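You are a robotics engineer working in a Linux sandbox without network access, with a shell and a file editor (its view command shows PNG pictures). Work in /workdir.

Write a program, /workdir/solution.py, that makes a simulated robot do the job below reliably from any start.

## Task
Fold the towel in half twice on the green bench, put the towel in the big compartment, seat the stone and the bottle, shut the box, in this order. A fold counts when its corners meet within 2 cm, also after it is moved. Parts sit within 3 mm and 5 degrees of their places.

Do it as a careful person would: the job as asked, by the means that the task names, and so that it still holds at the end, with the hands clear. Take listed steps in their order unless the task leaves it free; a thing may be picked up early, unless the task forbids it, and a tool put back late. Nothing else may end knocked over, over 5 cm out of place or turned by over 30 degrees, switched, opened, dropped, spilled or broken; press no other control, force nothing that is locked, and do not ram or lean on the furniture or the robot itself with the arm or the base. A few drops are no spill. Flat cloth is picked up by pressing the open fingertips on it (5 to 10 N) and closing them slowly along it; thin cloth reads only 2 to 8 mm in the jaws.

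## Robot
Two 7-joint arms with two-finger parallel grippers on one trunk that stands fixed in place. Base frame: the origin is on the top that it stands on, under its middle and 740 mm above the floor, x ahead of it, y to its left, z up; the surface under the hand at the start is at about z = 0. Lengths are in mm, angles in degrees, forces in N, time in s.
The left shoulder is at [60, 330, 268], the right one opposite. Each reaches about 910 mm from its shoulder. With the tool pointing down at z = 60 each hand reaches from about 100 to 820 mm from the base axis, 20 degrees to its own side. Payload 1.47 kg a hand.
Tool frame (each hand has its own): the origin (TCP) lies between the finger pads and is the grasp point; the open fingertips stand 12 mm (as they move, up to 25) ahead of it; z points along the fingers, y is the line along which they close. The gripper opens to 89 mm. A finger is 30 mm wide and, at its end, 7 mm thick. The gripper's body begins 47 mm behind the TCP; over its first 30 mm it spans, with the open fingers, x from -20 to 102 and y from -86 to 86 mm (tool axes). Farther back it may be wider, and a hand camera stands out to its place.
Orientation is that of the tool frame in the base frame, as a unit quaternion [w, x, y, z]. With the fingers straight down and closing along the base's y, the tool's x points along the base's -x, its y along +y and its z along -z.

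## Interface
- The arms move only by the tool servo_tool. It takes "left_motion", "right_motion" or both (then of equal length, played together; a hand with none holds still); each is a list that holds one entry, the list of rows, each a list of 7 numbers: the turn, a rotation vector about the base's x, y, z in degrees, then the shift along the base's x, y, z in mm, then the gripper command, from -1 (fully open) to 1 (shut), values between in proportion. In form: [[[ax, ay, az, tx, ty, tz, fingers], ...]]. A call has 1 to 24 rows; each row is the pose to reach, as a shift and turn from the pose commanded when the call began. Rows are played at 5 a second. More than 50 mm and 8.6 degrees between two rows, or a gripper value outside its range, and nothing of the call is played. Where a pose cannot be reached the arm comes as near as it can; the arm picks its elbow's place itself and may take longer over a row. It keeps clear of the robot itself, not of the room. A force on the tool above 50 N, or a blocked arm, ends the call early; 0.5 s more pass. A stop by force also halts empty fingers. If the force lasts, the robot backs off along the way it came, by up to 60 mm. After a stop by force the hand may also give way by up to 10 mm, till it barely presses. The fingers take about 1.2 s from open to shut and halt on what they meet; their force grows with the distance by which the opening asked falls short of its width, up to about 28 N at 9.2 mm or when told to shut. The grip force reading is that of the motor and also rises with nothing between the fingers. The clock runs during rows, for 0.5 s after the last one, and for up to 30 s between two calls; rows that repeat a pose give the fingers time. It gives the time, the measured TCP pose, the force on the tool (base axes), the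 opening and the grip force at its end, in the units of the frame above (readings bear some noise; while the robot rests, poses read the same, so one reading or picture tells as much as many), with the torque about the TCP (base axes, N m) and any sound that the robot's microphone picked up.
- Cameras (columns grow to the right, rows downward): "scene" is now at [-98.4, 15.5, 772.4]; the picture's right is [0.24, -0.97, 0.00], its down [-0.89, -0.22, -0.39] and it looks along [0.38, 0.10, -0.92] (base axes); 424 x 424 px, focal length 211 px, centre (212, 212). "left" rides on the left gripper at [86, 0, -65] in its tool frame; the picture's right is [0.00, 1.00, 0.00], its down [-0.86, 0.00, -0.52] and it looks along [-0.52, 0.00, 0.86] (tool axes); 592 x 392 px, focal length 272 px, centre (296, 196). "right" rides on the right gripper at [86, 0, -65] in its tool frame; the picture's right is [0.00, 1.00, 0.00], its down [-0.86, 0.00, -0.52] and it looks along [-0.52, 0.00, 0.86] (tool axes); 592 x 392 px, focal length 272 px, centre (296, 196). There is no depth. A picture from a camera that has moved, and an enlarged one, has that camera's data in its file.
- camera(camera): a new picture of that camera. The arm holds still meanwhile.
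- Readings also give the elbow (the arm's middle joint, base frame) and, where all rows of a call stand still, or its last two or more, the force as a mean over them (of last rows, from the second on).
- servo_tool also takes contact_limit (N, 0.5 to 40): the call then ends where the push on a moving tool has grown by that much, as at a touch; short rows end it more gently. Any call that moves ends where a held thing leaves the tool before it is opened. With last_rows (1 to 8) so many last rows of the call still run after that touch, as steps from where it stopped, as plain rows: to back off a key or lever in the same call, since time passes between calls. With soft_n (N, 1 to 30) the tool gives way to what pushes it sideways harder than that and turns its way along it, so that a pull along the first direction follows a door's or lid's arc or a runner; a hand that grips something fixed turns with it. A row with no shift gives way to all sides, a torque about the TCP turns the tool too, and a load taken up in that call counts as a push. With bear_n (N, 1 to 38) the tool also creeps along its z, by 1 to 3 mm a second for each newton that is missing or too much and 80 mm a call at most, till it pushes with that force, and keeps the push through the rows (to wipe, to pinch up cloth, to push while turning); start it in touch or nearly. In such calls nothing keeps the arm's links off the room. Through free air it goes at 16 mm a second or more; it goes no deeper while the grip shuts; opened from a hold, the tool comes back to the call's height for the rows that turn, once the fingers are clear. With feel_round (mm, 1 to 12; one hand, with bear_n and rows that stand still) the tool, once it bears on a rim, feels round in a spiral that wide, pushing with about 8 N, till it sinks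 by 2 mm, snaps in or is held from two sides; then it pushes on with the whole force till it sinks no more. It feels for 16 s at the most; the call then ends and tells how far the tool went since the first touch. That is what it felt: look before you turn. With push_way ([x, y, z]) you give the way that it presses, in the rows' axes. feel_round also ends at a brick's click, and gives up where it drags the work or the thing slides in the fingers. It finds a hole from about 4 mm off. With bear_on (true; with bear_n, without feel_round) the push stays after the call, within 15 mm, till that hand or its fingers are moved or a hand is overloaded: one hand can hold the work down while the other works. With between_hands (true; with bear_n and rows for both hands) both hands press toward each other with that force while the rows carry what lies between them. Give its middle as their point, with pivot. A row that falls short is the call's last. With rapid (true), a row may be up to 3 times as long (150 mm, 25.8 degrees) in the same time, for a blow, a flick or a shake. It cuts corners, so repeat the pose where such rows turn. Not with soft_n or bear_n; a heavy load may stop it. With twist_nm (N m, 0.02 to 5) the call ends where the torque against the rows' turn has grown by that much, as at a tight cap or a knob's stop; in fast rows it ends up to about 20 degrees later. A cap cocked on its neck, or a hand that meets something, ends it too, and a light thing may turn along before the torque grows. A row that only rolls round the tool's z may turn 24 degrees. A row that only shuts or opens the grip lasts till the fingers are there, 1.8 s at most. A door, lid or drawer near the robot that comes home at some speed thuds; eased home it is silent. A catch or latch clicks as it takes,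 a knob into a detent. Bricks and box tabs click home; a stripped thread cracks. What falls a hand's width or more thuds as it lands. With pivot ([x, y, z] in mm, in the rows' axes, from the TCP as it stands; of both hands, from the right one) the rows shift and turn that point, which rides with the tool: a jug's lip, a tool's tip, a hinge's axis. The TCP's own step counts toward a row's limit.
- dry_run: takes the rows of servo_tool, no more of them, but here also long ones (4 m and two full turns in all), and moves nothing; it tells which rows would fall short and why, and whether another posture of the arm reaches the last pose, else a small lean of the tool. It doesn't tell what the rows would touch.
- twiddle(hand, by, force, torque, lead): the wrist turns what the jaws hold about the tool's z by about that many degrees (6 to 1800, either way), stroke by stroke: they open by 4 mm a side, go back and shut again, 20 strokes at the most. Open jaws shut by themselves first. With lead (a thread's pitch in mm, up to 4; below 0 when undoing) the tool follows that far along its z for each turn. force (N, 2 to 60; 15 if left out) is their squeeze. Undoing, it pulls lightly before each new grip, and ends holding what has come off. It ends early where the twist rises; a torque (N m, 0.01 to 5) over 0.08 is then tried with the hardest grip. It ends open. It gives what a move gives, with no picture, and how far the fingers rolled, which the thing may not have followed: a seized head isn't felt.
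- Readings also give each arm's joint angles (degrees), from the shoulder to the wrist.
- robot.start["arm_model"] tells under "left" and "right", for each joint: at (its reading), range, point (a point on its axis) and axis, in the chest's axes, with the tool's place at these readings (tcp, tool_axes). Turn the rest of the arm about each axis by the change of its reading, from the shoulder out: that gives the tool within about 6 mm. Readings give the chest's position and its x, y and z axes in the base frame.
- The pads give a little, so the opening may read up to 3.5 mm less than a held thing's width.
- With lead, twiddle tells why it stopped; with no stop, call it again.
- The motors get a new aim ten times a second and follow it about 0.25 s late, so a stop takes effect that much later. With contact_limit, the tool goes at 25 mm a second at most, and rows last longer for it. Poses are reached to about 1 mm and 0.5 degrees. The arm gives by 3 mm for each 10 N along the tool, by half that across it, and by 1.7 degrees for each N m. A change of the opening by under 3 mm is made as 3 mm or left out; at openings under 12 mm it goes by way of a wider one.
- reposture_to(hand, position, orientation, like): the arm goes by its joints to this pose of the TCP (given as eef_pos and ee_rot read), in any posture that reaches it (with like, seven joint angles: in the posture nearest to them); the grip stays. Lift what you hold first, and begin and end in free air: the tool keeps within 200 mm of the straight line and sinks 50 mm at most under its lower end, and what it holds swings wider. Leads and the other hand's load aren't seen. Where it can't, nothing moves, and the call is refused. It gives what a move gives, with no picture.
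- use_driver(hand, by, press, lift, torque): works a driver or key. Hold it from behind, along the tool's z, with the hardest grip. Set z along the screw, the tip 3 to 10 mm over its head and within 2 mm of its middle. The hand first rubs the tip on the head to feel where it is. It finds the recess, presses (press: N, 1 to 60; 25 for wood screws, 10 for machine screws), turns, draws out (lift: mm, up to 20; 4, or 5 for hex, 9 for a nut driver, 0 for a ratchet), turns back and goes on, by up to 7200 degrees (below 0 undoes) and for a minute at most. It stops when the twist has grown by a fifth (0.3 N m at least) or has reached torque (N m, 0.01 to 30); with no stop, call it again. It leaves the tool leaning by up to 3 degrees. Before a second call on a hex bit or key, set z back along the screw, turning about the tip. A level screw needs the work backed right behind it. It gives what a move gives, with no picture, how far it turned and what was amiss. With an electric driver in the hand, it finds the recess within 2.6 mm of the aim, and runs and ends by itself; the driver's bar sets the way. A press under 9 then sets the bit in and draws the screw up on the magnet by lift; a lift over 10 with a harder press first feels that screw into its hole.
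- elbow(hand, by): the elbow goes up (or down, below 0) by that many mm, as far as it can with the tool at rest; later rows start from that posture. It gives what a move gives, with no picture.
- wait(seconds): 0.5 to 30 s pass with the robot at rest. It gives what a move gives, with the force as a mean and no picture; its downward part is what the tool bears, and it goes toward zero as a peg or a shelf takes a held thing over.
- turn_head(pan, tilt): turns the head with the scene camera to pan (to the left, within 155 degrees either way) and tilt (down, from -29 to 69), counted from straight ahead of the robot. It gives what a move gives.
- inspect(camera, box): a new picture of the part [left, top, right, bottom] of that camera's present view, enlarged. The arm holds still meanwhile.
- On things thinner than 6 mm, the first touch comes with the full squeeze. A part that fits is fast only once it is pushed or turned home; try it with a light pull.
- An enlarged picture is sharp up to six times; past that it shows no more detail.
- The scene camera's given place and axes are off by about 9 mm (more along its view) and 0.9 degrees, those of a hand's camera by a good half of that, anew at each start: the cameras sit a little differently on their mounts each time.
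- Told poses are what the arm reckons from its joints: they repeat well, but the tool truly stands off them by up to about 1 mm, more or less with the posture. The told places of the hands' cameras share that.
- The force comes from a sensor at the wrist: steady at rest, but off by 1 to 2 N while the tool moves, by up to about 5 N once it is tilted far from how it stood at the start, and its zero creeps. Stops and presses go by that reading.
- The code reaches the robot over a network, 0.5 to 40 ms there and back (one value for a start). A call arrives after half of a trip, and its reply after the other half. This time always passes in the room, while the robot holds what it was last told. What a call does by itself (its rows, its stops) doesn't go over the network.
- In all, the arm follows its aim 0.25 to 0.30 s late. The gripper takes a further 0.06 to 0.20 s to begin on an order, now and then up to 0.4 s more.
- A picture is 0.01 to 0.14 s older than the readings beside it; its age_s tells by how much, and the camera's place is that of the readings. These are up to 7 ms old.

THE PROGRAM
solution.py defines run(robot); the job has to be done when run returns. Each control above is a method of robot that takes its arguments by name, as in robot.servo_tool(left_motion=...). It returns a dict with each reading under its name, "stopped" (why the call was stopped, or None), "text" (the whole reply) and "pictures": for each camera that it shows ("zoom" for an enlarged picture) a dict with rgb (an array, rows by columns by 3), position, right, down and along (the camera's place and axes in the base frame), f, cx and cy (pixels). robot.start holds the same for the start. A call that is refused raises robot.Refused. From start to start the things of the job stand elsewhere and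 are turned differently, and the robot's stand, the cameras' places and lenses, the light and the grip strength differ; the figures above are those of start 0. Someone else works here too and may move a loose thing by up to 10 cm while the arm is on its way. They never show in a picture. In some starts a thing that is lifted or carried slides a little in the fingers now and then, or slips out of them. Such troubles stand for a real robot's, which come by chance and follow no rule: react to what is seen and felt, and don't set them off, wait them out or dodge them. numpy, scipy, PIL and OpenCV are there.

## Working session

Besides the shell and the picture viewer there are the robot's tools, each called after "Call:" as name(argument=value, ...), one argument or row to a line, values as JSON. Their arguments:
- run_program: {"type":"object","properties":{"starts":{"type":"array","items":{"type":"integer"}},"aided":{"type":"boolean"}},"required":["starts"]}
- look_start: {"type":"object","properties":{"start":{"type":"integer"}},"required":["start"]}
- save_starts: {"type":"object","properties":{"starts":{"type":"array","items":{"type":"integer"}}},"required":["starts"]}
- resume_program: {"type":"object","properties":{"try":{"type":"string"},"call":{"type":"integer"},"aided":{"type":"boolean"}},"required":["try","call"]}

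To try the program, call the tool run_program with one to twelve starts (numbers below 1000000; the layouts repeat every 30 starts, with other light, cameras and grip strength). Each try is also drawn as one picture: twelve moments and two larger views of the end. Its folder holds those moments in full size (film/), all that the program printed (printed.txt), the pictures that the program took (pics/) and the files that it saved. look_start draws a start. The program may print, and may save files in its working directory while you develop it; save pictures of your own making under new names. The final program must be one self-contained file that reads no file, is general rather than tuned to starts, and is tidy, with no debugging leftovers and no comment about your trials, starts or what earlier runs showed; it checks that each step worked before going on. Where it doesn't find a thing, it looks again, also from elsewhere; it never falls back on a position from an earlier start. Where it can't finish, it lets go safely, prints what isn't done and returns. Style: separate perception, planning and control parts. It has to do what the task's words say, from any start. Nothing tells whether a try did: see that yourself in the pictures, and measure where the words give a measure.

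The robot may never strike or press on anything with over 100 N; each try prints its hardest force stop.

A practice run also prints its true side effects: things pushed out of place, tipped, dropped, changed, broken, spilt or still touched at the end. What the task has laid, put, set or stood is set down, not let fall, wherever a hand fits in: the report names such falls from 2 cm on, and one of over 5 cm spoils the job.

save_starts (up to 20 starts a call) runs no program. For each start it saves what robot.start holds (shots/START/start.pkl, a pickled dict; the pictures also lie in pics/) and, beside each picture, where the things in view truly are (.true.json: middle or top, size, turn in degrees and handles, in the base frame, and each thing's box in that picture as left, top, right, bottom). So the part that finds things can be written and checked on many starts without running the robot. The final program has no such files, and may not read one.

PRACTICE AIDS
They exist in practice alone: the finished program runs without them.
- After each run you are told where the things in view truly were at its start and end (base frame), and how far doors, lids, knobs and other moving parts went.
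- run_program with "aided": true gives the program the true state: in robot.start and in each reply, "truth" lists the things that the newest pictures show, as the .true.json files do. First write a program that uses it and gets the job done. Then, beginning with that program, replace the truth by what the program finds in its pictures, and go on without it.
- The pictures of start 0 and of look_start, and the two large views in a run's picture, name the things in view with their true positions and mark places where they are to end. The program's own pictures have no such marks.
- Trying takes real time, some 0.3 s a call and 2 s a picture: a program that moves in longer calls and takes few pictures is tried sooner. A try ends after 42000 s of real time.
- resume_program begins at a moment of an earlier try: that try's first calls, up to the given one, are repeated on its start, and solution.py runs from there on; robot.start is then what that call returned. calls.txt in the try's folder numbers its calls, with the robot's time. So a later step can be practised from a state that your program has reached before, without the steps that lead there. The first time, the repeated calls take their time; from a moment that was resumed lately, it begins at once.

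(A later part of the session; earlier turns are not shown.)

```bash
cd /workdir && cat src/g_strokes.py
```

```text
# ======================================================================================
# Planning: handling the towel
#
# Every step with the towel is a stroke. A pinch takes it up by a hem near a corner. In the
# air the other hand takes that corner by its faces, and the first one runs down the hem to
# the next corner. Held so, the towel is halved at a station on the bench. The second fold,
# the flip, bites one end and lays it on the other, and the stow bites all four layers there
# and takes them to the box. A spread draws the towel out when no corner lies free or a fold
# is spoilt; a shift slides it under pressed fingertips. The frame of a bite faces the way the
# jaws close, into the cloth. The twice folded towel is a stack; its frame lies at its four tips
# and faces the second fold. A jaw's state is its frame, then its height and its tilt.
# ======================================================================================

BITE_DEPTH, CORNER_ROOM, STACK_BITE = 15.0, 70.0, (25.0, 65.0)
PINCH_ROOM, PINCH_INSET, FLAP_LENGTH, CORNER_DEPTH = 50.0, 3.0, 30.0, 20.0
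HALF_SIDE, HOLDER_GRIP = TOWEL_SIDE / 2, (16.0, 19.5)
BERTH = {"stone": 50.0, "bottle": 80.0, "lid": 12.0}
TILTS = (0.0, 20.0, -20.0, 40.0, -40.0)
HOLDER_LEAN, RUNNER_LEAN, BANK, FLAP_SLANT = 50.0, 10.0, 40.0, 23.0


@dataclass(frozen=True)
class Jaw:
    """A hand at the towel with its camera to the left (side 1) or right (-1), and its wrist leaning to the other side.

    Its height is that of the lower corner of its fingertips.
    """
    hand: str
    side: int
    lean: float = 0.0

    def pose(self, state, opening=3.0):
        upright = tool_axes(state[..., 2] - 90 * self.side, 0.0, self.side * state[..., 4])
        axes, raised = upright @ turn(1, self.lean), 15 * np.sin(np.radians(self.lean))
        return Pose(at_height(state[..., :2], state[..., 3]) - raised * upright[..., 2] - tip_length(opening) * axes[..., 2], axes)


@dataclass(frozen=True)
class Rub:
    """How the fingertips go from a `first` to a `last` opening while they press on the cloth.

    The jaw goes ahead by the part `drift` of that change, and its rear finger stands lower by `heel`.
    `trim` is a tilt that makes up for how the hand is off level.
    """
    first: float
    last: float
    drift: float
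    heel: float
    force: float
    trim: float = 0.0

    @property
    def openings(self):
        return np.r_[[self.first] * 3, np.linspace(self.first, self.last, 11), self.last]

    def state(self, frames, opening, height=4.0):
        tilt = self.trim + np.degrees(np.arctan2(self.heel, max(opening + 7, 15)))
        return np.array([(*frame, height, tilt) for frame in placed(frames, self.drift * abs(opening - self.first))])


BITES = {"spread": Rub(42.0, 0.0, 0.2, 1.2, 8.0), "pinch": Rub(42.0, 0.0, 0.2, 0.3, 8.0),
         "flip": Rub(55.0, 0.0, 0.6, 2.0, 8.0), "stow": Rub(70.0, 0.0, 0.55, 4.0, 8.0), "shift": Rub(88.0, 88.0, 0.0, 0.0, 8.0)}
WIPES = {"flip": Rub(14.0, 88.0, 0.5, 5.0, 7.0), "stow": Rub(14.0, 80.0, -0.5, -5.0, 6.0)}
PAT = Rub(0.0, 0.0, 0.0, -3.2, 3.0)


@dataclass(frozen=True)
class Stroke:
    """`kind` is "pinch", "halve", "flip", "stow", "spread" or "shift".

    The jaws hold at `offsets` to the left of the station, or for a pinch to the left of the hem.
    """
    kind: str
    offsets: tuple
    width: float
    length: float = TOWEL_SIDE

    @property
    def side(self):
        return 1 if sum(self.offsets) >= 0 else -1

    @property
    def way(self):
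        """(along, height) of the jaws at the station, and for a flip their tilt."""
        if self.kind == "spread":
            return (self.length, 400.0), (self.length - 215.0, 115.0), (0.0, 7.0)
        if self.kind == "halve":
            return (-60.0, 380.0), (-60.0, 298.0), (75.0, 245.0), (225.0, 115.0), (160.0, 120.0), (100.0, 98.0), (45.0, 45.0), (15.0, 8.0)
        if self.kind == "flip":
            angles = np.linspace(0, np.pi, 21)
            return tuple(zip(34 + (self.length - 69) * (1 - np.cos(angles)) / 2, 8 + 4 * angles + 100 * np.sin(angles) ** 1.4,
                             np.interp(angles, (1.25, 2.35), (0.0, -35.0))))
        return (185.0, 215.0), (180.0, 150.0), (132.0, 108.0), (85.0, 72.0), (51.0, 36.0), (40.0, 14.0)

    @property
    def lifts(self):
        """(along, aside, height) by which a bite is lifted for the towel to hang."""
        if self.kind == "pinch":
            return (20.0, 30.0 * self.side, 130.0), (50.0, 70.0 * self.side, 250.0), (60.0, 80.0 * self.side, 400.0)
        return ((60.0, 0.0, 55.0), (115.0, 0.0, 95.0), (115.0, 0.0, 215.0)) if self.kind == "stow" else ((20.0, 0.0, 160.0), (45.0, 0.0, 300.0))

    @property
    def release(self):
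        """How wide the jaws open to let go, and how far they go back and up meanwhile."""
        return {"flip": (50.0, 8.0, 50.0), "stow": (56.0, 28.0, 70.0), "halve": (14.0, 0.0, 0.0)}.get(self.kind, (58.0, 29.0, 0.0))

    @property
    def sheet(self):
        """The part of the bench that the cloth sweeps, in the station's frame."""
        first, last = (-25.0, self.length - 10) if self.kind == "spread" else (-25.0, 185.0)
        return Rect(np.array([(first + last) / 2, 0.0]), 0.0, (last - first, self.width))

    @property
    def stances(self):
        return [(Jaw(hand, side),) for hand in HANDS for side in (1, -1)]

    def frames(self, stations, along):
        return [placed(stations, along, offset) for offset in self.offsets]

    def state(self, station, along, height, tilt=0.0):
        return np.array([(*frame, height, tilt) for frame in self.frames(station, along)])

    def middle(self, station):
        """Where the middle of the towel comes to lie."""
        if self.kind == "flip":
            return placed(station, 0.75 * self.length, *self.offsets)[:2]
        return placed(station, self.sheet.centre[0], np.mean(self.offsets))[:2]

    def tips(self, station):
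        """Frames at which the towel's free corners come to lie, facing into the cloth."""
        if self.kind == "spread":
            return [placed(station, self.length + 30, 0.0, 180.0)]
        if self.kind == "halve":
            return [placed(station, 0.0, end * HALF_SIDE, -45 * end) for end in (1, -1)]
        return [placed(station, self.length, 0.0, 135 * self.side) if self.kind == "flip" else placed(station, 0.0, 0.0, 45 * self.side)]

    def next_holds(self, frames):
        """The holds that the towel may offer once this stroke has laid it at these stations."""
        if self.kind == "halve":
            return [flipping_hold(placed(frames, 0.0, end * HALF_SIDE, -90 * end), end) for end in (1, -1)]
        if self.kind == "flip":
            return [stowing_hold(*self.tips(frames), -self.side)]
        return pinching_holds(placed(frames, self.length - 30, 0.0, 180.0))


@dataclass
class Hold:
    """The frames of the bites for a stroke, a cost for how little it promises and, for a flip, its station."""
    stroke: Stroke
    bites: list
    cost: float = 0.0
    station: np.ndarray = None

    def moved(self, origin, goals):
        return replace(self, bites=[moved(bite, origin, goals) for bite in self.bites],
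                       station=None if self.station is None else moved(self.station, origin, goals))


HALVE, SPREAD = Stroke("halve", (126.0, -126.0), TOWEL_SIDE), Stroke("spread", (0.0,), HALF_SIDE, 325.0)
SHIFT = Stroke("shift", (0.0,), TOWEL_SIDE)


@dataclass
class Meeting:
    """The hands in the air: the `holder` takes a corner and holds it at `top`, the `runner` runs down the hem.

    The runner offers the corner with the pinched hem on top, so that it stands out from the fingertips as a flap,
    and banked, so that the rest of the hem falls clear of it. The flap is on the far side if `flap` is 1, else
    on the robot's; `roll` is the turn of the wrist that brings the hem on top, `swing` that of both hands about the vertical.
    """
    top: np.ndarray
    runner: str
    flap: int
    roll: float
    swing: float

    @classmethod
    def after(cls, pinch, jaw, top, swing):
        return cls(np.array(top), jaw.hand, -pinch.side * SIDES[jaw.hand], -180.0 * (pinch.side == jaw.side), swing)

    @property
    def holder(self):
        return other(self.runner)

    def pose(self, hand, out, down, lean, roll=0.0, swing=0.0):
        """A hand with its fingertips out to its own side and down from the top, and its wrist leaning to that side."""
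        bearing = 90 * SIDES[hand] + swing
        axes = tool_axes(bearing, lean) @ turn(2, SIDES[hand] * roll)
        return Pose(self.top + at_height(out * direction(bearing), -down) - tip_length(3.0) * axes[:, 2], axes)

    def offering(self, out, lean=85.0):
        return self.pose(self.runner, out, 20.0, lean, self.roll + self.flap * BANK, self.swing)

    def taking(self, away):
        """The holder with its pads on the corner of the flap, or `away` from it."""
        axes = self.offering(0.0).axes @ turn(2, self.roll) @ turn(0, 180 + SIDES[self.runner] * self.flap * FLAP_SLANT)
        return Pose(self.top - 20 * UP - (FLAP_LENGTH - CORNER_DEPTH + away + tip_length(3.0)) * axes[:, 2], axes)

    def holding(self, swing=0.0):
        """The holder with the hem towards the runner. The cloth curls to the flap's side, which `swing` makes up for."""
        return self.pose(self.holder, 0.0, 0.0, 20.0, swing=-self.flap * SIDES[self.runner] * swing)

    def running(self, out, down):
        return self.pose(self.runner, out, down, np.interp(down, (25.0, 90.0), (90.0, 80.0)))

    def margin(self, room):
        poses = {self.runner: (self.offering(0.0, 25.0), self.offering(0.0), self.offering(90.0), self.running(130.0, 30.0), self.running(70.0, 260.0)),
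                 self.holder: (self.taking(90.0), self.taking(0.0), self.holding())}
        postures = {hand: np.array([upright_posture(hand, pose) for pose in poses[hand]]) for hand in HANDS}
        return np.min([(room_gap(hand, joints, room.walls), 3 * joint_slack(joints), reach_slack(joints)) for hand in HANDS for joints in postures[hand]])

    def hangs(self):
        """The stances, states and postures in which the hands can hold the hem level once they have both of its corners."""
        for hands, facing in ((HANDS, 0.0), (HANDS[::-1], 180.0)):
            stance = tuple(Jaw(hand, side, HOLDER_LEAN if hand == self.holder else RUNNER_LEAN) for hand, side in zip(hands, (-1, 1)))
            state = HALVE.state(np.r_[self.top[:2], facing], 0.0, 400.0)
            starts = {self.holder: self.holding(), self.runner: self.running(30.0, 270.0)}
            joints = {jaw.hand: follow(jaw.hand, upright_posture(jaw.hand, starts[jaw.hand]), straight(starts[jaw.hand], jaw.pose(own)))[-1]
                      for jaw, own in zip(stance, state)}
            if min(map(joint_slack, joints.values())) > 8:
                yield stance, state, joints


def pinching_holds(tip, spread=90.0):
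    """The holds on the two hems of a corner. The frame `tip` faces between them; `spread` is the angle that they make."""
    return [Hold(Stroke("pinch", (way * PINCH_INSET,), 0.0), [placed(placed(tip, 0.0, 0.0, -way * spread / 2), PINCH_ROOM, way * PINCH_INSET)])
            for way in (1, -1)]


def flipping_hold(station, side, length=TOWEL_SIDE):
    """`station` faces from one pair of tips of the halved towel to the other, with the cloth on its left (side 1) or right."""
    offset = side * HALF_SIDE / 2
    return Hold(Stroke("flip", (offset,), HALF_SIDE, length), [placed(station, BITE_DEPTH, offset)], station=station)


def stowing_hold(tips, side):
    """`tips` faces from the four tips along the diagonal of a stack that has its cloth on the left (side 1) or right."""
    depth, offset = STACK_BITE[0], side * STACK_BITE[1]
    return Hold(Stroke("stow", (offset,), HALF_SIDE), [placed(placed(tips, 0.0, 0.0, -45 * side), depth, offset)])


def stack_at(bite, stroke):
    return placed(bite, -STACK_BITE[0], -stroke.offsets[0])


def plucking_holds(towel, cost=0.0):
    """Holds on the top layer alone, by which the towel falls open however it is folded."""
    points = [point for point in towel.prism.lattice(36) if towel.depth_inside(point) > 25] or [towel.prism.centre]
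    return [Hold(SPREAD, [np.r_[point, facing]], cost) for point in points for facing in range(0, 360, 45)]


def unfolding_holds(towel):
    """The holds that take a rumpled towel up by a corner, or else lay a corner free. A stroke costs about 40."""
    def bite(index):
        return placed(np.r_[towel.at(index), towel.inward(index)], BITE_DEPTH)

    def hem(index):
        """How likely the outline is an edge of the cloth's own there."""
        return towel.thinness(bite(index)) * (0.3 + 0.7 * towel.free.take(index, mode="wrap"))

    holds = [Hold(SPREAD, [bite(index)], 130 - 25 * hem(index)) for index in range(0, len(towel.outline), 30)]
    holds += plucking_holds(towel, 160.0)
    for corner in towel.corners:
        tip = np.sqrt(corner.merit) * towel.thinness(placed(corner.frame, 26.0))
        for hold in pinching_holds(corner.frame, corner.spread):
            way = hold.stroke.side
            flat = hem(corner.index + 35 * way) * np.sqrt(hem(corner.index + 60 * way)) * min(towel.smooth_run(corner.index, way) / 75, 1.0)
            holds.append(replace(hold, cost=170 * (1 - np.sqrt(tip * flat))))
            holds.append(Hold(SPREAD, [bite(corner.index + int(way * CORNER_ROOM))], 130 - 15 * (tip + hem(corner.index + int(way * CORNER_ROOM)))))
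    return holds


def folded_holds(towel, stroke, station):
    """The next holds on a towel that a stroke has folded at a station; none if its outline is not that of the fold."""
    middle = np.r_[towel.prism.centre, station[2] + wrap(towel.prism.yaw - station[2], 90.0)]
    size = np.ptp(np.percentile(towel.seen_from(middle), (8, 92), axis=0), axis=0)
    excess = size - (HALF_SIDE, stroke.width)
    note("folded?", excess, towel.area / size.prod())
    if (excess > 22).any() or (excess < -22).any() or not 0.9 < towel.area / size.prod() < 1.06:
        return []
    if stroke.kind == "flip":
        return [stowing_hold(towel.square_corner(placed(middle, size[0] / 2, -stroke.side * size[1] / 2, 135 * stroke.side)), -stroke.side)]
    tips = {end: towel.square_corner(placed(middle, -size[0] / 2, end * size[1] / 2, -45 * end))[:2] for end in (1, -1)}
    holds = [flipping_hold(np.r_[tips[end], heading(tips[-end] - tips[end])], end, norm(tips[1] - tips[-1])) for end in tips]
    return [replace(hold, bites=[placed(bite, np.median(towel.edge(bite, (-15, 15))[:, 0]) + BITE_DEPTH) for bite in hold.bites]) for hold in holds]


def arm_margin(hand, joints, room, opening):
    """How far a working arm is from its limits and from the room."""
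    tool = arm_chain(hand, joints)[2]
    prisms = [prism for prism in (*room.prisms.values(), *FEET[:2], *FEET[4:]) if (tool.point[..., 2] < prism.height + 100).any()]
    points = gripper_points(opening)
    from_shoulder = (norm(arm_spheres(hand, joints) - SHOULDER[other(hand)]) - SPHERE_RADII).min(-1)
< truncated lines 296-398 >
...T - (hull * normals).sum(1)).max(-1)
        return np.minimum(gaps, self.sequel.sweeps(towel, points)) if self.sequel else gaps


def spanned(state, span):
    """The state of two jaws with them that far apart."""
    middle = state[:, :2].mean(0)
    return np.c_[middle + unit(state[:, :2] - middle) * span / 2, state[:, 2:]]


def halving_states(course, station, grips):
    """The jaws' states on the way of a halving, for fingertips that hold at (depth, inset) from their corners."""
    states = []
    for key, planned, slope in zip(HALVE.way, [course.carry[-1], *course.lay], (90, 90, 100, 135, 95, 55, 25, 0)):
        keys = [key + (depth - 12.0) * direction(-slope) for depth, _ in grips]
        states.append(np.array([(*placed(station, along, side * (HALF_SIDE - inset)), height, own[4])
                                for (along, height), (_, inset), side, own in zip(keys, grips, (1, -1), planned)]))
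    return states


def compartment_of(box):
    return replace(COMPARTMENT, centre=box.pose.outward(at_height(COMPARTMENT.centre, 0.0))[:2], yaw=box.yaw)


class StrokePlanner:
    """Finds for a hold the hands and the station from which the later strokes can be made too."""

    SHIFTING, IN_THE_WAY = 16.0, {"stone": 5.0, "bottle": 5.0, "lid": 8.0}

    def __init__(self, room, box):
        room = room.without("towel", *SEATS)
        self.box, self.compartment, self.room = box.prism, compartment_of(box), room.with_open_box()
        self.grid = Grid(room.bench.centre, np.ptp(room.bench.corners(), axis=0) / 2 + 60, 8.0)
        self.clearance = room.clearance(self.grid.points)
        self.frames, self.stations, self.meetings = {}, {}, {}

    def _meeting(self, pinch, jaw):
        """Where the hands meet after a pinch: with room for the arms, and over a clear part of the bench."""
        if (pinch, jaw) not in self.meetings:
            meetings = [Meeting.after(pinch, jaw, (x, y, 480.0), swing)
                        for x, y, swing in itertools.product((350, 385, 420), range(-120, 121, 60), (0.0, 14.0, -14.0))]
            self.meetings[pinch, jaw] = min(meetings, key=lambda meeting: tightness(meeting.margin(self.room) / 1.5)
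                                            - min(self.room.clearance(meeting.top[:2]), 120) / 60)
        return self.meetings[pinch, jaw]

    @staticmethod
    def _sheets(stroke, frames):
        return np.stack([placed(frames, *point)[..., :2] for point in stroke.sheet.lattice(50)], -2)

    def _free_frames(self, stroke):
        """The stations at which the cloth has room, how much, and the cost of the strokes that would follow."""
        if stroke.kind == "stow":
            middles = np.array([(*self.compartment.centre, self.compartment.yaw + turned) for turned in range(0, 360, 90)])
            return placed(middles, -64.0, -68.0 * stroke.side), np.full(4, 99.0), np.zeros(4)
        frames = np.array(list(itertools.product(range(0, 680, 22), range(-506, 507, 22), range(0, 360, 15))), float)
        middles = placed(frames, stroke.sheet.centre[0])[:, :2]
        frames = frames[np.max([norm(middles - SHOULDER[hand][:2]) for hand in HANDS], axis=0) < 760]
        margins = self.grid.read(self.clearance, self._sheets(stroke, frames), -99.0).min(1)
        free = np.flatnonzero(margins > 0)
        free = free[np.linspace(0, len(free) - 1, min(len(free), 2500)).astype(int)]
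        onward = np.array([self._costs(hold) for hold in stroke.next_holds(frames[free])])
        onward = np.minimum(onward - onward.min(initial=999.0), 2 * self.SHIFTING)
        return frames[free], margins[free], onward.min(0)

    def _workable(self, stroke, stance):
        """The stations at which a stance can make a stroke, their costs and the hands' difference in winding."""
        if stroke not in self.frames:
            self.frames[stroke] = self._free_frames(stroke)
        if (stroke, stance) not in self.stations:
            (frames, margins, onward), first = self.frames[stroke], None
            for key in ((stroke.way[-1][0] - stroke.release[1], 45.0), *stroke.way[::-1]):
                _, margin, winding = self._poise_at(stroke, stance, frames, key)
                first = winding if first is None else first
                keep = (margin > 0) & (winding == first).all(0)
                frames, margins, onward, first = frames[keep], np.minimum(margins, margin)[keep], onward[keep], first[:, keep]
            if stroke.kind == "stow" and len(frames):
                onward = self._passing(stance, [(placed(frames, 12.0, 4.0 * stroke.side), height, -12.0, 3.0) for height in (12.0, 90.0)])
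            self.stations[stroke, stance] = frames, tightness(margins) + onward, first[0] - first[-1]
        return self.stations[stroke, stance]

    def _poise_at(self, stroke, stance, frames, key):
        along, height = key
        tilts, opening = (TILTS, 3.0) if height > 50 else ({"spread": TILTS[:3], "halve": (20.0, 5.0), "stow": (0.0,)}[stroke.kind], 30.0)
        return poise(stance, stroke.frames(frames, along), height, tilts, self.room, opening)

    def _passing(self, stance, keys):
        """What it costs a hand to pass one (frames, height, tilt, opening) after another."""
        _, margins, turns = zip(*(poise(stance, [frames], height, [tilt], self.room, opening) for frames, height, tilt, opening in keys))
        return tightness(np.min(margins, axis=0) * (np.ptp(turns, axis=0)[0] == 0))

    def _taking(self, hold, stance):
        """For holds with arrays of frames: the jaws' first states, and what it costs a stance to make the stroke."""
        stroke = hold.stroke
        bitten, margin, winding = poise(stance, hold.bites, 0.0, TILTS[:1], self.room, BITES[stroke.kind].first + 6)
        if stroke.kind == "flip":
            keys = [(BITE_DEPTH, 0.0, 0.0, 60.0), (stroke.length - 25, 0.0, 0.0, 70.0)] + [(*key, 30.0) for key in stroke.way[10::5]]
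            return [bitten], self._passing(stance, [(placed(hold.station, along, *stroke.offsets), *rest) for along, *rest in keys])
        states = [bitten]
        for *place, height in stroke.lifts:
            lifted, good = bitten.copy(), margin > 0
            lifted[:, good], high, high_winding = poise(stance, [placed(hold.bites[0][good], *place)], height, TILTS, self.room)
            margin[good] = np.where((high_winding == winding[:, good]).all(0), np.minimum(margin[good], high), 0.0)
            states.append(lifted)
        laying = 0.0 if stroke.kind == "pinch" else self._workable(stroke, stance)[1].min(initial=np.inf)
        feeling = self._passing(stance, [(placed(stack_at(hold.bites[0], stroke), -12.0), 0.0, -12.0, 3.0)]) / 2 if stroke.kind == "stow" else 0.0
        return states, tightness(margin) + laying + feeling

    def _costs(self, hold):
        """For holds with arrays of frames: the cost of the stroke in the best stance, and after a flip that of stowing."""
        costs = np.min([self._taking(hold, stance)[1] for stance in hold.stroke.stances], axis=0)
        if hold.stroke.kind == "flip":
            costs += np.minimum(self._costs(*hold.stroke.next_holds(hold.station)), 3 * self.SHIFTING)
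        return costs

    def onward(self, stroke, stance, carry, joints, loose, dread=1.0):
        """The best course for jaws that start from these postures and first pass the states `carry`, or None.

        `dread` weighs the cost of having loose things in the way.
        """
        frames, costs, twists = self._workable(stroke, stance)
        winding, sheets = windings(stance, carry[0], [joints[jaw.hand] for jaw in stance]), self._sheets(stroke, frames)
        costs = np.where(twists == winding[0] - winding[-1], costs + norm(frames[:, :2] - carry[0][0, :2]) / 150, np.inf)
        for name, prism in loose.items():
            costs += dread * self.IN_THE_WAY[name] * (prism.distance(sheets).min(-1, initial=999) < BERTH[name])
        for _ in range(12):
            if not np.isfinite(costs).any():
                break
            best = costs.argmin()
            keys = [self._poise_at(stroke, stance, frames[best:best + 1], key) for key in stroke.way]
            unwind = 360.0 * (keys[0][2][0, 0] - winding[0])
            lay = [states[:, 0] + [0, 0, unwind, 0, 0] for states, _, _ in keys]
            middle = glide([carry[-1], lay[0]], 10.0)
            middle = middle[len(middle) // 2]
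            middle[:, 3] = lay[0][:, 3]
            leaving = np.c_[placed(lay[-1], -stroke.release[1]), lay[-1][:, 3:] + [60.0, 0]]
            for pull in (0.0, 0.3, 0.6):
                via = middle + np.r_[pull * ((420.0, 0.0) - middle[:, :2].mean(0)), 0, 0, 0]
                if way_margin(stance, joints, [*carry, via, *lay, leaving], self.room) > 0:
                    return Course(stroke, stance, frames[best] + [0, 0, unwind], [*carry, via, lay[0]], lay[1:], costs[best])
            costs[(norm(frames[:, :2] - frames[best, :2]) < 40) & (np.abs(wrap(frames[:, 2] - frames[best, 2])) < 20)] = np.inf
        return None

    def halving(self, meeting, loose):
        """The best course on from a meeting of the hands, or None."""
        courses = [self.onward(HALVE, stance, [state], joints, loose) for stance, state, joints in meeting.hangs()]
        return min(filter(None, courses), key=lambda course: course.cost, default=None)

    def _course(self, hold, stance, carry, loose):
        joints = postures_at(stance, carry[0])
        if hold.stroke.kind == "pinch":
            meeting = self._meeting(hold.stroke, *stance)
            sequel = way_margin(stance, joints, carry, self.room) > 0 and self.halving(meeting, loose)
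            return sequel and Course(hold.stroke, stance, sequel.station, carry, [], sequel.cost, meeting, sequel)
        if hold.stroke.kind != "flip":
            return self.onward(hold.stroke, stance, carry, joints, loose)
        states = carry + [hold.stroke.state(hold.station, *key) for key in hold.stroke.way]
        if way_margin(stance, joints, states[::3] + states[-1:], self.room) > 0:
            return Course(hold.stroke, stance, hold.station, states[:17], states[17:], 0.0)
        return None

    def _shifts(self, hold, towel):
        """Courses that slide the towel to where a hold can be taken with room to spare."""
        if towel.overlaps(self.box):
            return
        start = np.r_[towel.prism.centre, hold.bites[0][2]]
        steps = np.array(list(itertools.product(range(-360, 361, 30), range(-360, 361, 30), range(-180, 181, 18))), float)
        rim = at_height(towel.outline[::30], 0.0)
        first, midway, last = (-np.min([self.grid.read(self.clearance, moved(point, start, start + part * steps), -99.0) for point in rim], axis=0)
                               for part in (0.0, 0.5, 1.0))
        allowed = 30.0 if hold.stroke.kind in ("spread", "pinch") else -5.0
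        keep = (midway < np.maximum(1.5 * allowed, first + 5)) & (last < allowed) & (norm(steps) > 40)
        steps, costs = steps[keep], (norm(steps[:, :2]) / 40 + np.abs(steps[:, 2]) / 12 + 0.2 * (midway.clip(0) + (last + 10).clip(0)))[keep]
        for slip in ((0, 0, 0), (18, 18, 12), (-18, -18, 12), (18, -18, -12), (-18, 18, -12)):
            costs = costs + self._costs(hold.moved(start, start + steps + slip)).clip(max=90.0 if any(slip) else np.inf) / 5
            keep = np.argsort(costs)[:min(np.isfinite(costs).sum(), 600)]
            steps, costs = steps[keep], costs[keep]
        for stance, turned in itertools.product(SHIFT.stances, (0.0, 45.0, -45.0)) if len(steps) else ():
            totals = costs + abs(turned) / 10 + self._passing(stance, [(start + part * steps + [0, 0, turned], 0.0, 0.0, FULL_OPENING) for part in (0, 0.5, 1)])
            states = [np.r_[start + part * steps[totals.argmin()] + [0, 0, turned], 0.0, 0.0][None] for part in (0, 1)]
            if np.isfinite(totals.min()) and way_margin(stance, postures_at(stance, states[0]), states, self.room, FULL_OPENING) > 0:
                yield Course(SHIFT, stance, states[1][0, :3], states[:1], states[1:], hold.cost + totals.min())

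    def courses(self, holds, towel, loose, shifts_made):
        """Courses for these holds or towards them, the most promising first. `loose` has the things that can be put aside."""
        options = []
        for stroke in {hold.stroke for hold in holds}:
            group = [hold for hold in holds if hold.stroke == stroke]
            joined = Hold(stroke, list(np.swapaxes([hold.bites for hold in group], 0, 1)), station=np.array([hold.station for hold in group]))
            takings = [self._taking(joined, stance) for stance in stroke.stances]
            later = np.nan_to_num(self._costs(joined)) - np.nan_to_num(np.min([costs for _, costs in takings], axis=0))
            for stance, (carry, costs) in zip(stroke.stances, takings):
                options += [(group[index].cost + costs[index] + later[index], group[index], stance, [states[:, index] for states in carry])
                            for index in np.flatnonzero(np.isfinite(costs))]
        shifting = self.SHIFTING * (1 + shifts_made)
        options += [(hold.cost + shifting + 15, hold, None, None) for hold in sorted(holds, key=lambda hold: hold.cost)[:4]]
        while options:
            options.sort(key=lambda option: -option[0])
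            cost, hold, stance, carry = options.pop()
            if hold is None:
                yield carry
            elif stance is None:
                options += [(course.cost + shifting, None, None, course) for course in self._shifts(hold, towel)]
            elif course := self._course(hold, stance, carry, loose):
                yield replace(course, cost=cost)


def plan_approach(course, room):
    """The posture just over the bite, or None if the arm cannot get there."""
    (jaw,), opening = course.stance, BITES[course.stroke.kind].first
    joints, idle = upright_posture(jaw.hand, jaw.pose(course.carry[0][0] + [0, 0, 0, 85.0, 0])), resting_posture(other(jaw.hand))
    refused = any(arm == jaw.hand and np.abs(joints - posture).max() < 2 for arm, posture in room.refused)
    if refused or min(arm_margin(jaw.hand, joints, room, opening), pair_margin({jaw.hand: joints})) <= 0:
        return None
    route = find_route(jaw.hand, resting_posture(jaw.hand), joints, lambda trial: posture_gap(jaw.hand, trial, room, idle, opening), room)
    return joints if route else None


def plan_parking(thing, course, towel, room):
    """A carry that takes a thing out of a course's way, and as far as can be out of the reach that the hands share."""
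    def cost_of(points):
        shared = np.max([norm(points - SHOULDER[hand][:2]) for hand in HANDS], axis=0).min(1)
        return 0.3 * (850 - shared).clip(0) + 3 * (BERTH[thing.name] + 25 - course.sweeps(towel, points).min(1)).clip(0)

    carries = (plan_carry(thing, goals, costs, room) for goals, costs in free_poses(thing, room, cost_of))
    return next((carry for carry in carries if carry), None)
```

```bash
cd /workdir && cat src/d_towel.py src/k_job.py; cat dev/cloth.py dev/tail.py dev/hooks.py dev/nop.py
```

```text
# ======================================================================================
# Perception: the towel
# ======================================================================================

def blurred(image, width):
    return cv2.GaussianBlur(image, (0, 0), float(width))


def grain_of(view, point):
    """The fine pattern that a view shows on things as far away as `point`, with the same contrast all over."""
    pixel = view.pixel_size(point)
    shade = np.log(view.rgb @ np.float32([1.0, 0.6, 0.0]) + 8)
    grain = blurred(shade, 0.7 / pixel) - blurred(shade, 2.5 / pixel)
    return grain / np.sqrt(blurred(grain ** 2, 2.0 / pixel) + 1e-6)


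class Relief:
    """The height of what lies on a part of the bench: that at which the grain of several views agrees."""

    LEVELS = np.arange(-6.0, 56.0)

    def __init__(self, views, grid):
        self.grid = grid
        grains = [grain_of(view, at_height(grid.points.mean((0, 1)), 0.0)) for view in views]
        shown = ([grid.show(view, grain, level) for view, grain in zip(views, grains)] for level in self.LEVELS)
        accord = np.array([np.mean([a * b for a, b in itertools.combinations(sheets, 2)], axis=0) for sheets in shown])
        bare = np.all([grid.show(view, view.material("bench"), 0.0) > 0.99 for view in views], axis=0)
        near, wide = (np.array([blurred(sheet, width / grid.cell) for sheet in accord]) for width in (3.0, 7.0))
        smooth = ndimage.gaussian_filter1d(near + ndimage.maximum_filter1d(wide, 5, axis=0), 0.8, axis=0)
        peak = smooth[1:-1].argmax(0) + 1
        below, best, above = (np.take_along_axis(smooth, peak[None] + step, 0)[0] for step in (-1, 0, 1))
        heights = self.LEVELS[peak] + np.clip((above - below) / np.maximum(4 * best - 2 * below - 2 * above, 1e-6), -1, 1)
        self.heights = ndimage.median_filter(heights, 5) - self._ground(accord, ndimage.binary_erosion(bare, iterations=6))

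    def _ground(self, accord, bare):
        """The plane on which the bare bench seems to lie."""
        offsets = self.grid.points - self.grid.points.mean((0, 1))
        terms, sectors = at_height(offsets / 300, 1.0), heading(offsets) // 30
        patches = [patch for patch in (bare & (sectors == sector) for sector in range(-6, 6)) if patch.sum() > 300]
        profiles = [accord[:13, patch].mean(1) for patch in patches]
        levels = [np.average(self.LEVELS[:13], weights=(profile - 0.6 * profile.max()).clip(1e-9)) for profile in profiles]
        rows = np.reshape([terms[patch].mean(0) for patch in patches], (-1, 3))
        return terms @ least_squares(lambda plane: np.r_[rows @ plane - levels, 0.2 * plane], np.zeros(3), loss="soft_l1", f_scale=0.4).x

    def at(self, points):
        return self.grid.read(self.heights, points)


def crossing(first, second):
    """Where the straight lines through two runs of points meet."""
    (a, u), (b, v) = ((points.mean(0), np.linalg.svd(points - points.mean(0))[2][0]) for points in (first, second))
    return a + u * np.linalg.lstsq(np.stack([u, -v], 1), b - a, rcond=None)[0][0]


@dataclass
class Corner:
    """A corner of the towel's outline; `merit` is near 1 if it is shaped like one of the cloth's own, lying flat."""
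    index: int
    point: np.ndarray
    inward: float
    spread: float
    merit: float

    @property
    def frame(self):
        return np.r_[self.point, self.inward]


class Towel:
    """The towel as some views show it from above. Its outline, at the height `level`, runs anticlockwise with a point every millimetre."""

    def __init__(self, views, bench, level=1.5, ground="bench"):
        self.views = views
        grid = Grid(bench.centre, np.ptp(bench.corners(), axis=0) / 2, 1.25)
        bare, cover = (np.any([grid.show(view, view.material(name), level) > 0.5 for view in views], axis=0) for name in (ground, "towel"))
        cover = ndimage.binary_opening(cover & ~bare & (bench.distance(grid.points) < -8), iterations=2)
        contours = cv2.findContours(ndimage.binary_dilation(cover).astype(np.uint8), cv2.RETR_EXTERNAL, cv2.CHAIN_APPROX_NONE)[0]
        self.area = max(map(cv2.contourArea, contours), default=0.0) * grid.cell ** 2
        if self.area < 3000:
            raise Trouble("the towel is not in view")
        points = ndimage.gaussian_filter1d(grid.place(max(contours, key=cv2.contourArea)[::-1, 0]), 1.5, axis=0, mode="wrap")
        lengths = np.r_[0, np.cumsum(norm(np.diff(points, axis=0)))]
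        self.outline = np.stack([np.interp(np.arange(0, lengths[-1]), lengths, values) for values in points.T], -1)
        self.prism = bounding_rect(self.outline, 50.0)
        self.free = grid.read(bare, self.outline - 4 * direction(self.inward(np.arange(len(self.outline)), 4))) > 0.5

    @cached_property
    def relief(self):
        low, high = self.outline.min(0), self.outline.max(0)
        return Relief(self.views[:3], Grid((low + high) / 2, (high - low) / 2 + 40, 1.1))

    def at(self, index):
        return self.outline[np.asarray(index, int) % len(self.outline)]

    def inward(self, index, reach=15):
        return heading(left_of(self.at(index + reach) - self.at(index - reach)))

    def depth_inside(self, point):
        return cv2.pointPolygonTest(self.outline.astype(np.float32), tuple(map(float, point[:2])), True)

    def thinness(self, frame):
        """Near 1 if the cloth round a frame is a single layer on the bench."""
        patch = Rect(frame[:2], frame[2], (22.0, 26.0)).lattice(4)
        return 1 / (1 + (max(np.percentile(self.relief.at(patch), 60) - 2.5, 0.0) / 3.5) ** 2)

    def bend(self, index, reach):
        return wrap(self.inward(index + reach // 2 + 2, reach // 2) - self.inward(index - reach // 2 - 2, reach // 2))

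    def straight_run(self, index, way):
        """How far the outline runs straight from a corner on, forwards (way 1) or backwards (-1)."""
        for length in range(20, 320, 5):
            points = self.at(index + way * np.arange(5, length))
            if np.abs((points - points[0]) @ left_of(unit(points[-1] - points[0]))).max() > 1.5 + length / 50:
                break
        return length - 5

    def smooth_run(self, index, way):
        """How far the outline runs from a corner on before it has a kink, as where an edge dives under a fold."""
        lengths = np.arange(25, 320)
        return int(lengths[(np.abs(self.bend(index + way * lengths, 10)) > 33) | (lengths == 319)][0])

    @cached_property
    def corners(self):
        bends = self.bend(np.arange(len(self.outline)), 16)
        corners = []
        for index in np.flatnonzero((bends > 45) & (bends == ndimage.maximum_filter1d(bends, 31, mode="wrap"))):
            runs = [self.straight_run(index, way) for way in (-1, 1)]
            legs = [self.at(index + way * np.arange(5, min(run, 45))) for way, run in zip((-1, 1), runs)]
            point, ways = crossing(*legs), [unit(leg[-1] - leg[0]) for leg in legs]
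            angle = np.degrees(np.arccos(ways[0] @ ways[1]))
            faults = [(angle - 90) / (14 if angle > 90 else 40), max(norm(point - self.at(index)) - 3, 0) / 6,
                      *(max(1 - run / 50, 0) for run in runs), 3 * (1 - self.free.take(index + np.arange(-30, 31), mode="wrap").mean())]
            corners.append(Corner(index, point, heading(sum(ways)), angle, 1 / (1 + np.square(faults).sum())))
        return sorted(corners, key=lambda corner: -corner.merit)

    def corner_near(self, point, inward, reach):
        """The corner that lies near a point and opens about that way, or None."""
        return next((corner for corner in self.corners if corner.merit > 0.1
                     and norm(corner.point - point) < reach and abs(wrap(corner.inward - inward)) < 30), None)

    def seen_from(self, frame):
        return Rect(frame[:2], frame[2], (0, 0)).inward(self.outline)

    def aligned(self, frame):
        """The frame, turned so as to lie along and across the outline near it."""
        near = np.flatnonzero(self.free & (norm(self.outline - frame[:2]) < 130))
        return placed(frame, 0.0, 0.0, np.median(np.r_[0.0, wrap(self.inward(near) - frame[2], 90.0)]))

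    def edge(self, frame, lanes):
        """The points, in a frame, at which the cloth begins ahead of it and between two lines to its left."""
        points = self.seen_from(frame)
        facing = np.abs(wrap(self.inward(np.arange(len(points)), 6) - frame[2])) < 50
        chosen = self.free & facing & (points[:, 1] > min(lanes)) & (points[:, 1] < max(lanes))
        if chosen.sum() < 8:
            raise Trouble("an edge of the towel is not where it should be")
        return points[chosen]

    def square_corner(self, guess):
        """The frame at which the outermost edges of the layers would meet; like the `guess`, it faces into the cloth between them."""
        for _ in range(2):
            ahead = [np.percentile(self.edge(placed(guess, 0.0, 0.0, 45 * side), (-5 * side, -65 * side)) @ (1, -0.05 * side), 15) for side in (1, -1)]
            guess = placed(guess, (ahead[0] + ahead[1]) / np.sqrt(2), (ahead[0] - ahead[1]) / np.sqrt(2))
        return guess

    def overlaps(self, prism):
        return (prism.distance(self.outline) < -10).sum() > 40

    def is_seen_by(self, view):
        """Whether a later view still shows the outline where it was."""
        shift = 8 * direction(self.inward(np.arange(len(self.outline))))
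        inner, outer = (view.project(at_height(self.outline + side * shift, 1.5)) for side in (1, -1))
        towel, bench = view.material("towel"), view.material("bench")
        right, wrong = view.sample(towel, inner) * view.sample(bench, outer), view.sample(bench, inner)
        return right @ self.free + 10 > 0.7 * wrong @ self.free


class HemGauge:
    """Tells from views of a hand's side how deep a hem runs between its nearly shut fingers."""

    def __init__(self, view, tool):
        """Finds the near fingertip, as a grey block with cloth on three sides; `fit` is near 1 if it is clearly seen."""
        pattern = np.ones((49, 18), np.float32)
        pattern[6:43, 6:] = -1
        fits = cv2.matchTemplate(self._cloth(view, tool), pattern / pattern.size, cv2.TM_CCORR)[:, 10:30]
        self.row, self.column = np.add(np.unravel_index(fits.argmax(), fits.shape), (43, 16))
        self.fit = fits.max()

    @staticmethod
    def _cloth(view, tool):
        """The plane between the fingers in millimetres, from ahead of their tips backwards: 1 for cloth, -1 for grey."""
        ahead, aside = np.meshgrid(np.arange(50.0, -45.0, -1), np.arange(-50.0, 45.0))
        pixels = view.project(tool.outward(np.stack([aside, 0 * aside, ahead], -1)))
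        return np.clip(6 * (view.sample(view.colours[..., 0], pixels) - 0.52), -1, 1)

    def depth(self, view, tool):
        """How much of the far finger the cloth hides."""
        strip = self._cloth(view, tool)[self.row + 3:self.row + 12, self.column:].mean(0)
        return float(np.r_[0, np.cumsum(strip)].argmax())


# ======================================================================================
# The job
# ======================================================================================

def pack_towel(place, packer):
    folder = Folder(place, packer)
    for _ in range(48):
        persist(lambda: folder.make(folder.find_holds()), 8)
        if folder.stowed:
            place.towel = None
            persist(folder.check_inside, 3)
        if folder.stowed:
            return
    raise Trouble("its folds did not come out neat")


def run(robot):
    place = Workplace(robot)
    packer = Packer(place)
    steps = {"find the things": lambda: persist(place.survey, 3),
             "fold the towel and put it in the box": lambda: pack_towel(place, packer),
             "seat the stone": lambda: persist(lambda: packer.seat("stone"), 12),
             "seat the bottle": lambda: persist(lambda: packer.seat("bottle"), 12),
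             "shut the box": lambda: persist(lambda: packer.seat("lid"), 12)}
    for index, step in enumerate(steps.values()):
        try:
            step()
        except Trouble as trouble:
            print(f"Not done: {'; '.join(list(steps)[index:])} ({trouble}).")
            break
    with contextlib.suppress(Trouble):
        place.rest(*HANDS)
_view0 = Eyes._view
def _view1(s, *a): v = _view0(s, *a); v.call = _S['calls']; return v
Eyes._view = _view1
HIST = []; LIMIT = 2400
_w0 = Workplace.__init__
def _w1(s, robot): _w0(s, robot if isinstance(robot, Spy) else Spy(robot)); _S['place'] = s
Workplace.__init__ = _w1
def _init(s, *a): Exception.__init__(s, *a); note('TROUBLE', *a); HIST.append('!' + str(a[0]).replace('the ', '').replace('towel', 'T')[:26])
Trouble.__init__ = _init
_find0, _make0, _seat0 = Folder.find_holds, Folder.make, Packer.seat
def _find1(f):
    holds = _find0(f); stroke, station = f.stroke, f.station
    keep(f.place, stroke, station, views=[v.call for v in f.place.towel.views])
    D = tw('seen ' + (stroke.kind if stroke else ''), None if station is None else (placed(station, stroke.length) if stroke.kind == 'flip' else station))
    if D and HIST and HIST[-1] in ('halve', 'flip'): HIST.append(D[1] if stroke is HALVE else D[5])
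    if time.time() - _S['t0'] > LIMIT: raise TimeoutError
    return holds
def _make1(f, holds):
    n = f.shifts_made; _make0(f, holds); HIST.append('shift' if f.shifts_made > n else f.stroke.kind)
def _seat1(p, name): _seat0(p, name); HIST.append(name)
Folder.find_holds, Folder.make, Packer.seat = _find1, _make1, _seat1
_run0 = run
def run(robot):
    try: _run0(robot)
    except TimeoutError: pass
    except Exception: note(traceback.format_exc()); print(traceback.format_exc()[-300:])
    print(*HIST, (tw('end') or [0])[-1], round((time.time() - _S['t0']) / 60), 'min', sep='|')
import sys, time, pickle, traceback, functools
np.set_printoptions(precision=1, suppress=True, linewidth=220)
_S = dict(t0=time.time(), truth={}, n=0, place=None, calls=0)
def note(*a):
    p = _S['place']
    with open('log.txt', 'a') as f: print(f"[{_S['calls']} {p.arms.reply['time'] if p else 0:.0f}s]", *[round(float(x), 2) if isinstance(x, (float, np.floating)) else x for x in a], file=f)
class Spy:
    def __init__(s, r): s.r = r; s.start = r.start; s.Refused = r.Refused
    def __getattr__(s, k):
        def call(**kw):
            _S['calls'] += 1
            out = getattr(s.r, k)(**kw)
            for t in out.get('truth') or []: _S['truth'][t['name']] = t
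            if out['stopped'] and 'as much as' not in out['stopped']: note('STOP', k, out['stopped'].split(';')[0], *[p.arms.joints(h).round() if 0 else np.array(out[h + '_joint angles']) * JOINT_SIGNS[h] for h in HANDS if 'left the tool' not in out['stopped']])
            for l in out['text'].split('\n'):
                if 'sound' in l or 'thud' in l or 'heard' in l or 'reach' in l: note('TEXT', l.replace('approached as far as the arm can: ', ''), *[np.array(out[h + '_joint angles']) * JOINT_SIGNS[h] for h in HANDS if 'reach' in l])
            if k in ('camera', 'inspect'):
                p = _S['place']; pic = list(out['pictures'].values())[0]; m = p.eyes.mounts[kw['camera']]
                pickle.dump(dict(pic=pic, cam=kw['camera'], mount=np.median(m, 0) if m else np.zeros(6), truth=out.get('truth'), tool={h: (p.arms.pose(h).point, p.arms.pose(h).axes, p.arms.width(h)) for h in HANDS}), open(f"v{_S['calls']:03d}.pkl", 'wb'))
                pk = _S.get('packer')
                if pk and pk.name and out.get('truth'):
                    t = [t for t in out['truth'] if t['name'] == NAMES[pk.name]]
                    if t:
                        t = t[0]; c = pk.held.pose.outward([0, 0, t['size'][2] / 2])
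                        note('INHAND', pk.name, (np.array(t['centre']) - c) @ p.arms.pose(pk.hand).axes, 'yaw', 0 if pk.name == 'bottle' else wrap(t['yaw'] - pk.held.yaw, 180), 'tilt', t['tilt'], 'w', p.arms.width(pk.hand))
            return out
        return call
NAMES = {'box': 'cleaning kit box', 'lid': 'kit box lid', 'stone': 'oilstone', 'bottle': 'dropper bottle'}
def brief(x):
    if isinstance(x, Thing): return f"{x.name}@{x.pose.point} {x.yaw:.1f}{'' if x.upright else ' lying'}"
    if isinstance(x, Carry): return f"carry {x.hand} to {x.goal.point} worth {x.worth:.0f}"
    if isinstance(x, (tuple, list)): return '(' + ','.join(brief(y) for y in x) + ')'
    if isinstance(x, (float, np.floating)): return f'{x:.2f}'
    if isinstance(x, (str, int, bool, np.bool_, np.ndarray)) or x is None: return str(x)
    return '.'
def trace(owner, name):
    f = owner[name] if isinstance(owner, dict) else getattr(owner, name)
    @functools.wraps(f)
    def g(*a, **k):
        t = time.process_time(); out = f(*a, **k); note(name, *[x for x in a if isinstance(x, str)], '->', brief(out), f'cpu {time.process_time()-t:.1f}'); return out
    owner.__setitem__(name, g) if isinstance(owner, dict) else setattr(owner, name, g)
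def _init(s, *a):
    Exception.__init__(s, *a); note('TROUBLE', *a); _S.setdefault('troubles', []).append(str(a[0])[:60])
Trouble.__init__ = _init
def KK(): return np.array(_S['truth']['towel']['own_corners'], float)
def tw(tag, frame=None):
    t = _S['truth'].get('towel')
    if t:
        K = KK(); D = np.sort(norm(K[:, None] - K)[np.triu_indices(4, 1)]).round().astype(int).tolist()
        L = K if frame is None else np.c_[Rect(frame[:2], frame[2], (0, 0)).inward(K), K[:, 2]]
        note('TOWEL', tag, 'top', int(t['top_z']), str(L.round().astype(int).tolist()).replace(' ', ''), D[1], D[5])
        return D
def keep(place, stroke=None, station=None, **more):
    pickle.dump(dict(bench=vars(place.bench), wall=place.wall, things={n: vars(t.pose) for n, t in place.things.items()}, mounts=place.eyes.mounts, opening=place.arms.opening, stroke=stroke and (vars(stroke), station), **more), open(f"s{_S['calls']:03d}.pkl", 'wb'))
def restore(robot, path):
    d = pickle.load(open('/workdir/runs/' + path, 'rb')); _S['calls'] = int(path[-7:-4])
    place = _S['place'] = Workplace(Spy(robot))
    place.bench, place.wall = Rect(**d['bench']), d['wall']
    place.things = {n: Thing(n, Pose(**p)) for n, p in d['things'].items()}
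    place.eyes.mounts = d['mounts']; place.arms.opening.update(d.get('opening', {}))
    for t in robot.start.get('truth') or []: _S['truth'][t['name']] = t
    return place, d
def stash(f, course, grips): keep(f.place, stance=[vars(j) for j in course.stance], grips=grips, meeting=vars(_S['meeting']), station_=course.station); note('HALVE', course.stance, course.station, course.cost)
FILM = []; NCOL = 7; PEEK = True
def film(im, tag):
    h, w = im.shape[:2]; im = cv2.resize((255 * (np.asarray(im)[:, (w - h) // 2:][:, :h] / 255) ** .8).astype(np.uint8), (256, 256), interpolation=cv2.INTER_AREA)
    cv2.putText(im, tag, (4, 14), 0, 0.5, (255, 255, 0)); FILM.append(im); ims = FILM + [0 * im] * (-len(FILM) % NCOL)
    cv2.imwrite('strip.png', np.vstack([np.hstack(ims[i:i + NCOL]) for i in range(0, len(ims), NCOL)])[..., ::-1]); cv2.imwrite(f'f{len(FILM):02d}_{tag.split()[0]}.png', im[..., ::-1])
def snap(hand, box, tag): film(list(_S['place'].arms.robot.inspect(camera=hand, box=box)['pictures'].values())[0]['rgb'], tag)
def scene_at(p, r, tag): film(_S['place'].eyes.enlarge('scene', p + drum(r, -r / 2, r / 2)).rgb, tag)
def peek(tag, m):
    _S['meeting'] = m
    if not PEEK: return
    arms = _S['place'].arms; h = m.holder if tag in ('taken', 'hang') else m.runner
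    if tag == 'offer': snap(m.holder, [186, 110, 406, 330], tag)
    elif tag == 'ran': scene_at(arms.pose(h).point, 80, tag)
    else: snap(h, [176, 130, 416, 370], tag)
    if 'towel' in _S['truth']: t = arms.pose(h); K = KK(); i = norm(K - t.point).argmin(); note('PEEK', tag, i, t.inward(K[i]) - [0, 0, 24.5])
def peek2(tag, f):
    if not PEEK: return
    if tag in ('hang',): f.place.overlook(); scene_at(at_height(f.state[:, :2].mean(0), f.state[0, 3] * .6), 220, 'two')
    else:
        for h in f.hands: snap(h, [100, 0, 492, 392], f'{tag} {h}')
def pick(robot, cases):
    n = robot.start['time']
    return min(cases, key=lambda c: abs(float([l for l in open('/workdir/runs/' + c[:-8] + 'calls.txt') if l.startswith(str(int(c[-7:-4])) + ' ')][0].split()[1]) - n))
def turn_no(n):
    import os
    return int(os.getcwd().split('runs/')[-1][:3]) % n
def _seat2(p, name): raise TimeoutError
Packer.seat = _seat2
```

```bash
cd /workdir && sed -n 294,400p src/g_strokes.py; grep -n "JOINT_HIGH\|JOINT_LOW" src/*.py
```

```text
    points = gripper_points(opening)
    from_shoulder = (norm(arm_spheres(hand, joints) - SHOULDER[other(hand)]) - SPHERE_RADII).min(-1)
    return np.min([3 * (joint_slack(joints) - 3), reach_slack(joints) - 3, room_gap(hand, joints, room.walls) - 13,
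                   3 * things_gap(tool, points, prisms), things_gap(tool, points, FEET[2:4]) - 21,
                   np.nan_to_num(from_shoulder - 148), 2 * np.nan_to_num(80 - np.abs(joints[..., 4]))], axis=0)


def pair_margin(joints):
    """How far the working arms are from each other, or the one from the resting other."""
    gap = arms_gap({**{hand: resting_posture(hand) for hand in HANDS}, **joints})
    return 5 * (gap - 4) if len(joints) == 2 else 2 * (gap - 33)


def poise(stance, frames, height, tilts, room, opening=3.0):
    """Tilts each jaw at its frames so as to give its arm most room. Returns the states, the margins and the windings.

    A winding counts the full turns by which a wrist differs from its jaw's facing; it cannot change on the way.
    """
    frames = np.array(frames)
    states = np.concatenate([frames, np.broadcast_to([height, 0.0], frames.shape[:2] + (2,))], -1)
    joints, margins = np.full(frames.shape[:2] + (7,), np.nan), np.full(frames.shape[:2], -99.0)
    for (index, jaw), tilt in itertools.product(enumerate(stance), tilts):
        tight = np.flatnonzero((margins[index] < 25) & (margins[:index] > 0).all(0))
        trial = upright_posture(jaw.hand, jaw.pose(np.c_[states[index, tight, :4], np.full(len(tight), tilt)], opening))
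        tight, trial = tight[np.isfinite(trial[:, 0])], trial[np.isfinite(trial[:, 0])]
        margin = arm_margin(jaw.hand, trial, room, opening)
        better = margin > margins[index, tight] + 4
        states[index, tight[better], 4] = tilt
        joints[index, tight[better]], margins[index, tight[better]] = trial[better], margin[better]
    margin = np.minimum(margins.min(0), pair_margin({jaw.hand: postures for jaw, postures in zip(stance, joints)}))
    return states, margin, windings(stance, states, joints)


def windings(stance, states, joints):
    turns = [(posture[..., 0] - posture[..., 6] - state[..., 2] + 90 * jaw.side + 180) / 360
             for jaw, state, posture in zip(stance, states, joints)]
    return np.nan_to_num(np.round(turns)).astype(int)


def tightness(margin):
    """The cost of working with so little room."""
    return np.where(margin > 0, 100 / (np.clip(margin, 0, 40) + 4), np.inf)


def glide(states, step):
    """Closely spaced states of the jaws through the given ones; two jaws turn about their middle."""
    rows = []
    for start, goal in zip(states, states[1:]):
        turned = (goal - start)[:, 2].mean()
        middles = start[:, :2].mean(0), goal[:, :2].mean(0)
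        spokes = start[:, :2] - middles[0], (goal[:, :2] - middles[1]) @ turn(2, turned)[:2, :2]
        length = norm((goal - start)[:, [0, 1, 3]].mean(0)) + abs(np.radians(turned)) * norm(spokes).max() + norm(spokes[1] - spokes[0]).max()
        for part in np.linspace(0, 1, int(max(length / step, norm((goal - start)[:, [2, 4]]).max() / 7)) + 2)[1:]:
            state = start + (goal - start) * part
            state[:, :2] = state[:, :2].mean(0) + (spokes[0] + (spokes[1] - spokes[0]) * part) @ turn(2, -turned * part)[:2, :2]
            rows.append(state)
    return np.array(rows)


def way_margin(stance, joints, states, room, opening=3.0):
    """The least margin of the arms as they follow the jaws through these states."""
    rows = glide(states, 45.0)
    postures = {jaw.hand: follow(jaw.hand, joints[jaw.hand], jaw.pose(rows[:, index], opening)) for index, jaw in enumerate(stance)}
    return min([pair_margin(postures).min()] + [arm_margin(hand, postures[hand], room, opening).min() for hand in postures])


def postures_at(stance, state):
    return {jaw.hand: upright_posture(jaw.hand, jaw.pose(own)) for jaw, own in zip(stance, state)}


@dataclass
class Course:
    """A planned stroke: the jaws' states from the bite till they hang at the station, and from there till they let go.

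    A pinch ends at a `meeting` of the hands, from which the course `sequel` goes on.
    """
    stroke: Stroke
    stance: tuple
    station: np.ndarray
    carry: list
    lay: list
    cost: float
    meeting: Meeting = None
    sequel: "Course" = None

    def sweeps(self, towel, points):
        """How far points lie from the part of the bench that the towel and the jaws pass over."""
        spots = [towel.outline, self.stance[0].pose(self.carry[0][0]).outward(gripper_points(56.0))[:36, :2]]
        sheet, ring = [placed(self.station, *corner)[:2] for corner in self.stroke.sheet.corners()], direction(np.arange(0, 360, 45))
        if self.stroke.kind == "flip":
            spots.append(self.stance[0].pose(self.lay[-1][0]).outward(gripper_points(FULL_OPENING))[:42, :2])
        elif self.stroke.kind == "stow":
            spots.append(stack_at(self.carry[0][0], self.stroke)[:2] + 50 * ring)
        elif self.stroke is SHIFT:
            spots += [moved(at_height(point, 0.0), self.carry[0][0, :3], glide(self.carry + self.lay, 40.0)[:, 0, :3])[:, :2]
                      for point in towel.outline[::20]]
        elif self.stroke is SPREAD:
            spots += [self.carry[-2][0, :2] + 45 * ring, sheet]
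        elif self.stroke is HALVE:
            spots = [sheet]
        elif self.meeting:
            spots.append(self.meeting.top[:2] + 40 * ring)
        hull = cv2.convexHull(np.concatenate(spots).astype(np.float32))[:, 0]
        normals = -left_of(unit(np.roll(hull, -1, 0) - hull))
        gaps = (points @ normals.T - (hull * normals).sum(1)).max(-1)
        return np.minimum(gaps, self.sequel.sweeps(towel, points)) if self.sequel else gaps

src/e_arm.py:8:JOINT_LOW = np.array([-175, -116, -175, -3, -175, -95, -175])
src/e_arm.py:9:JOINT_HIGH = np.array([175, 118, 175, 181, 175, 178, 175])
src/e_arm.py:99:    return np.nan_to_num(np.minimum(joints - JOINT_LOW, JOINT_HIGH - joints).min(-1), nan=-90.0)
```

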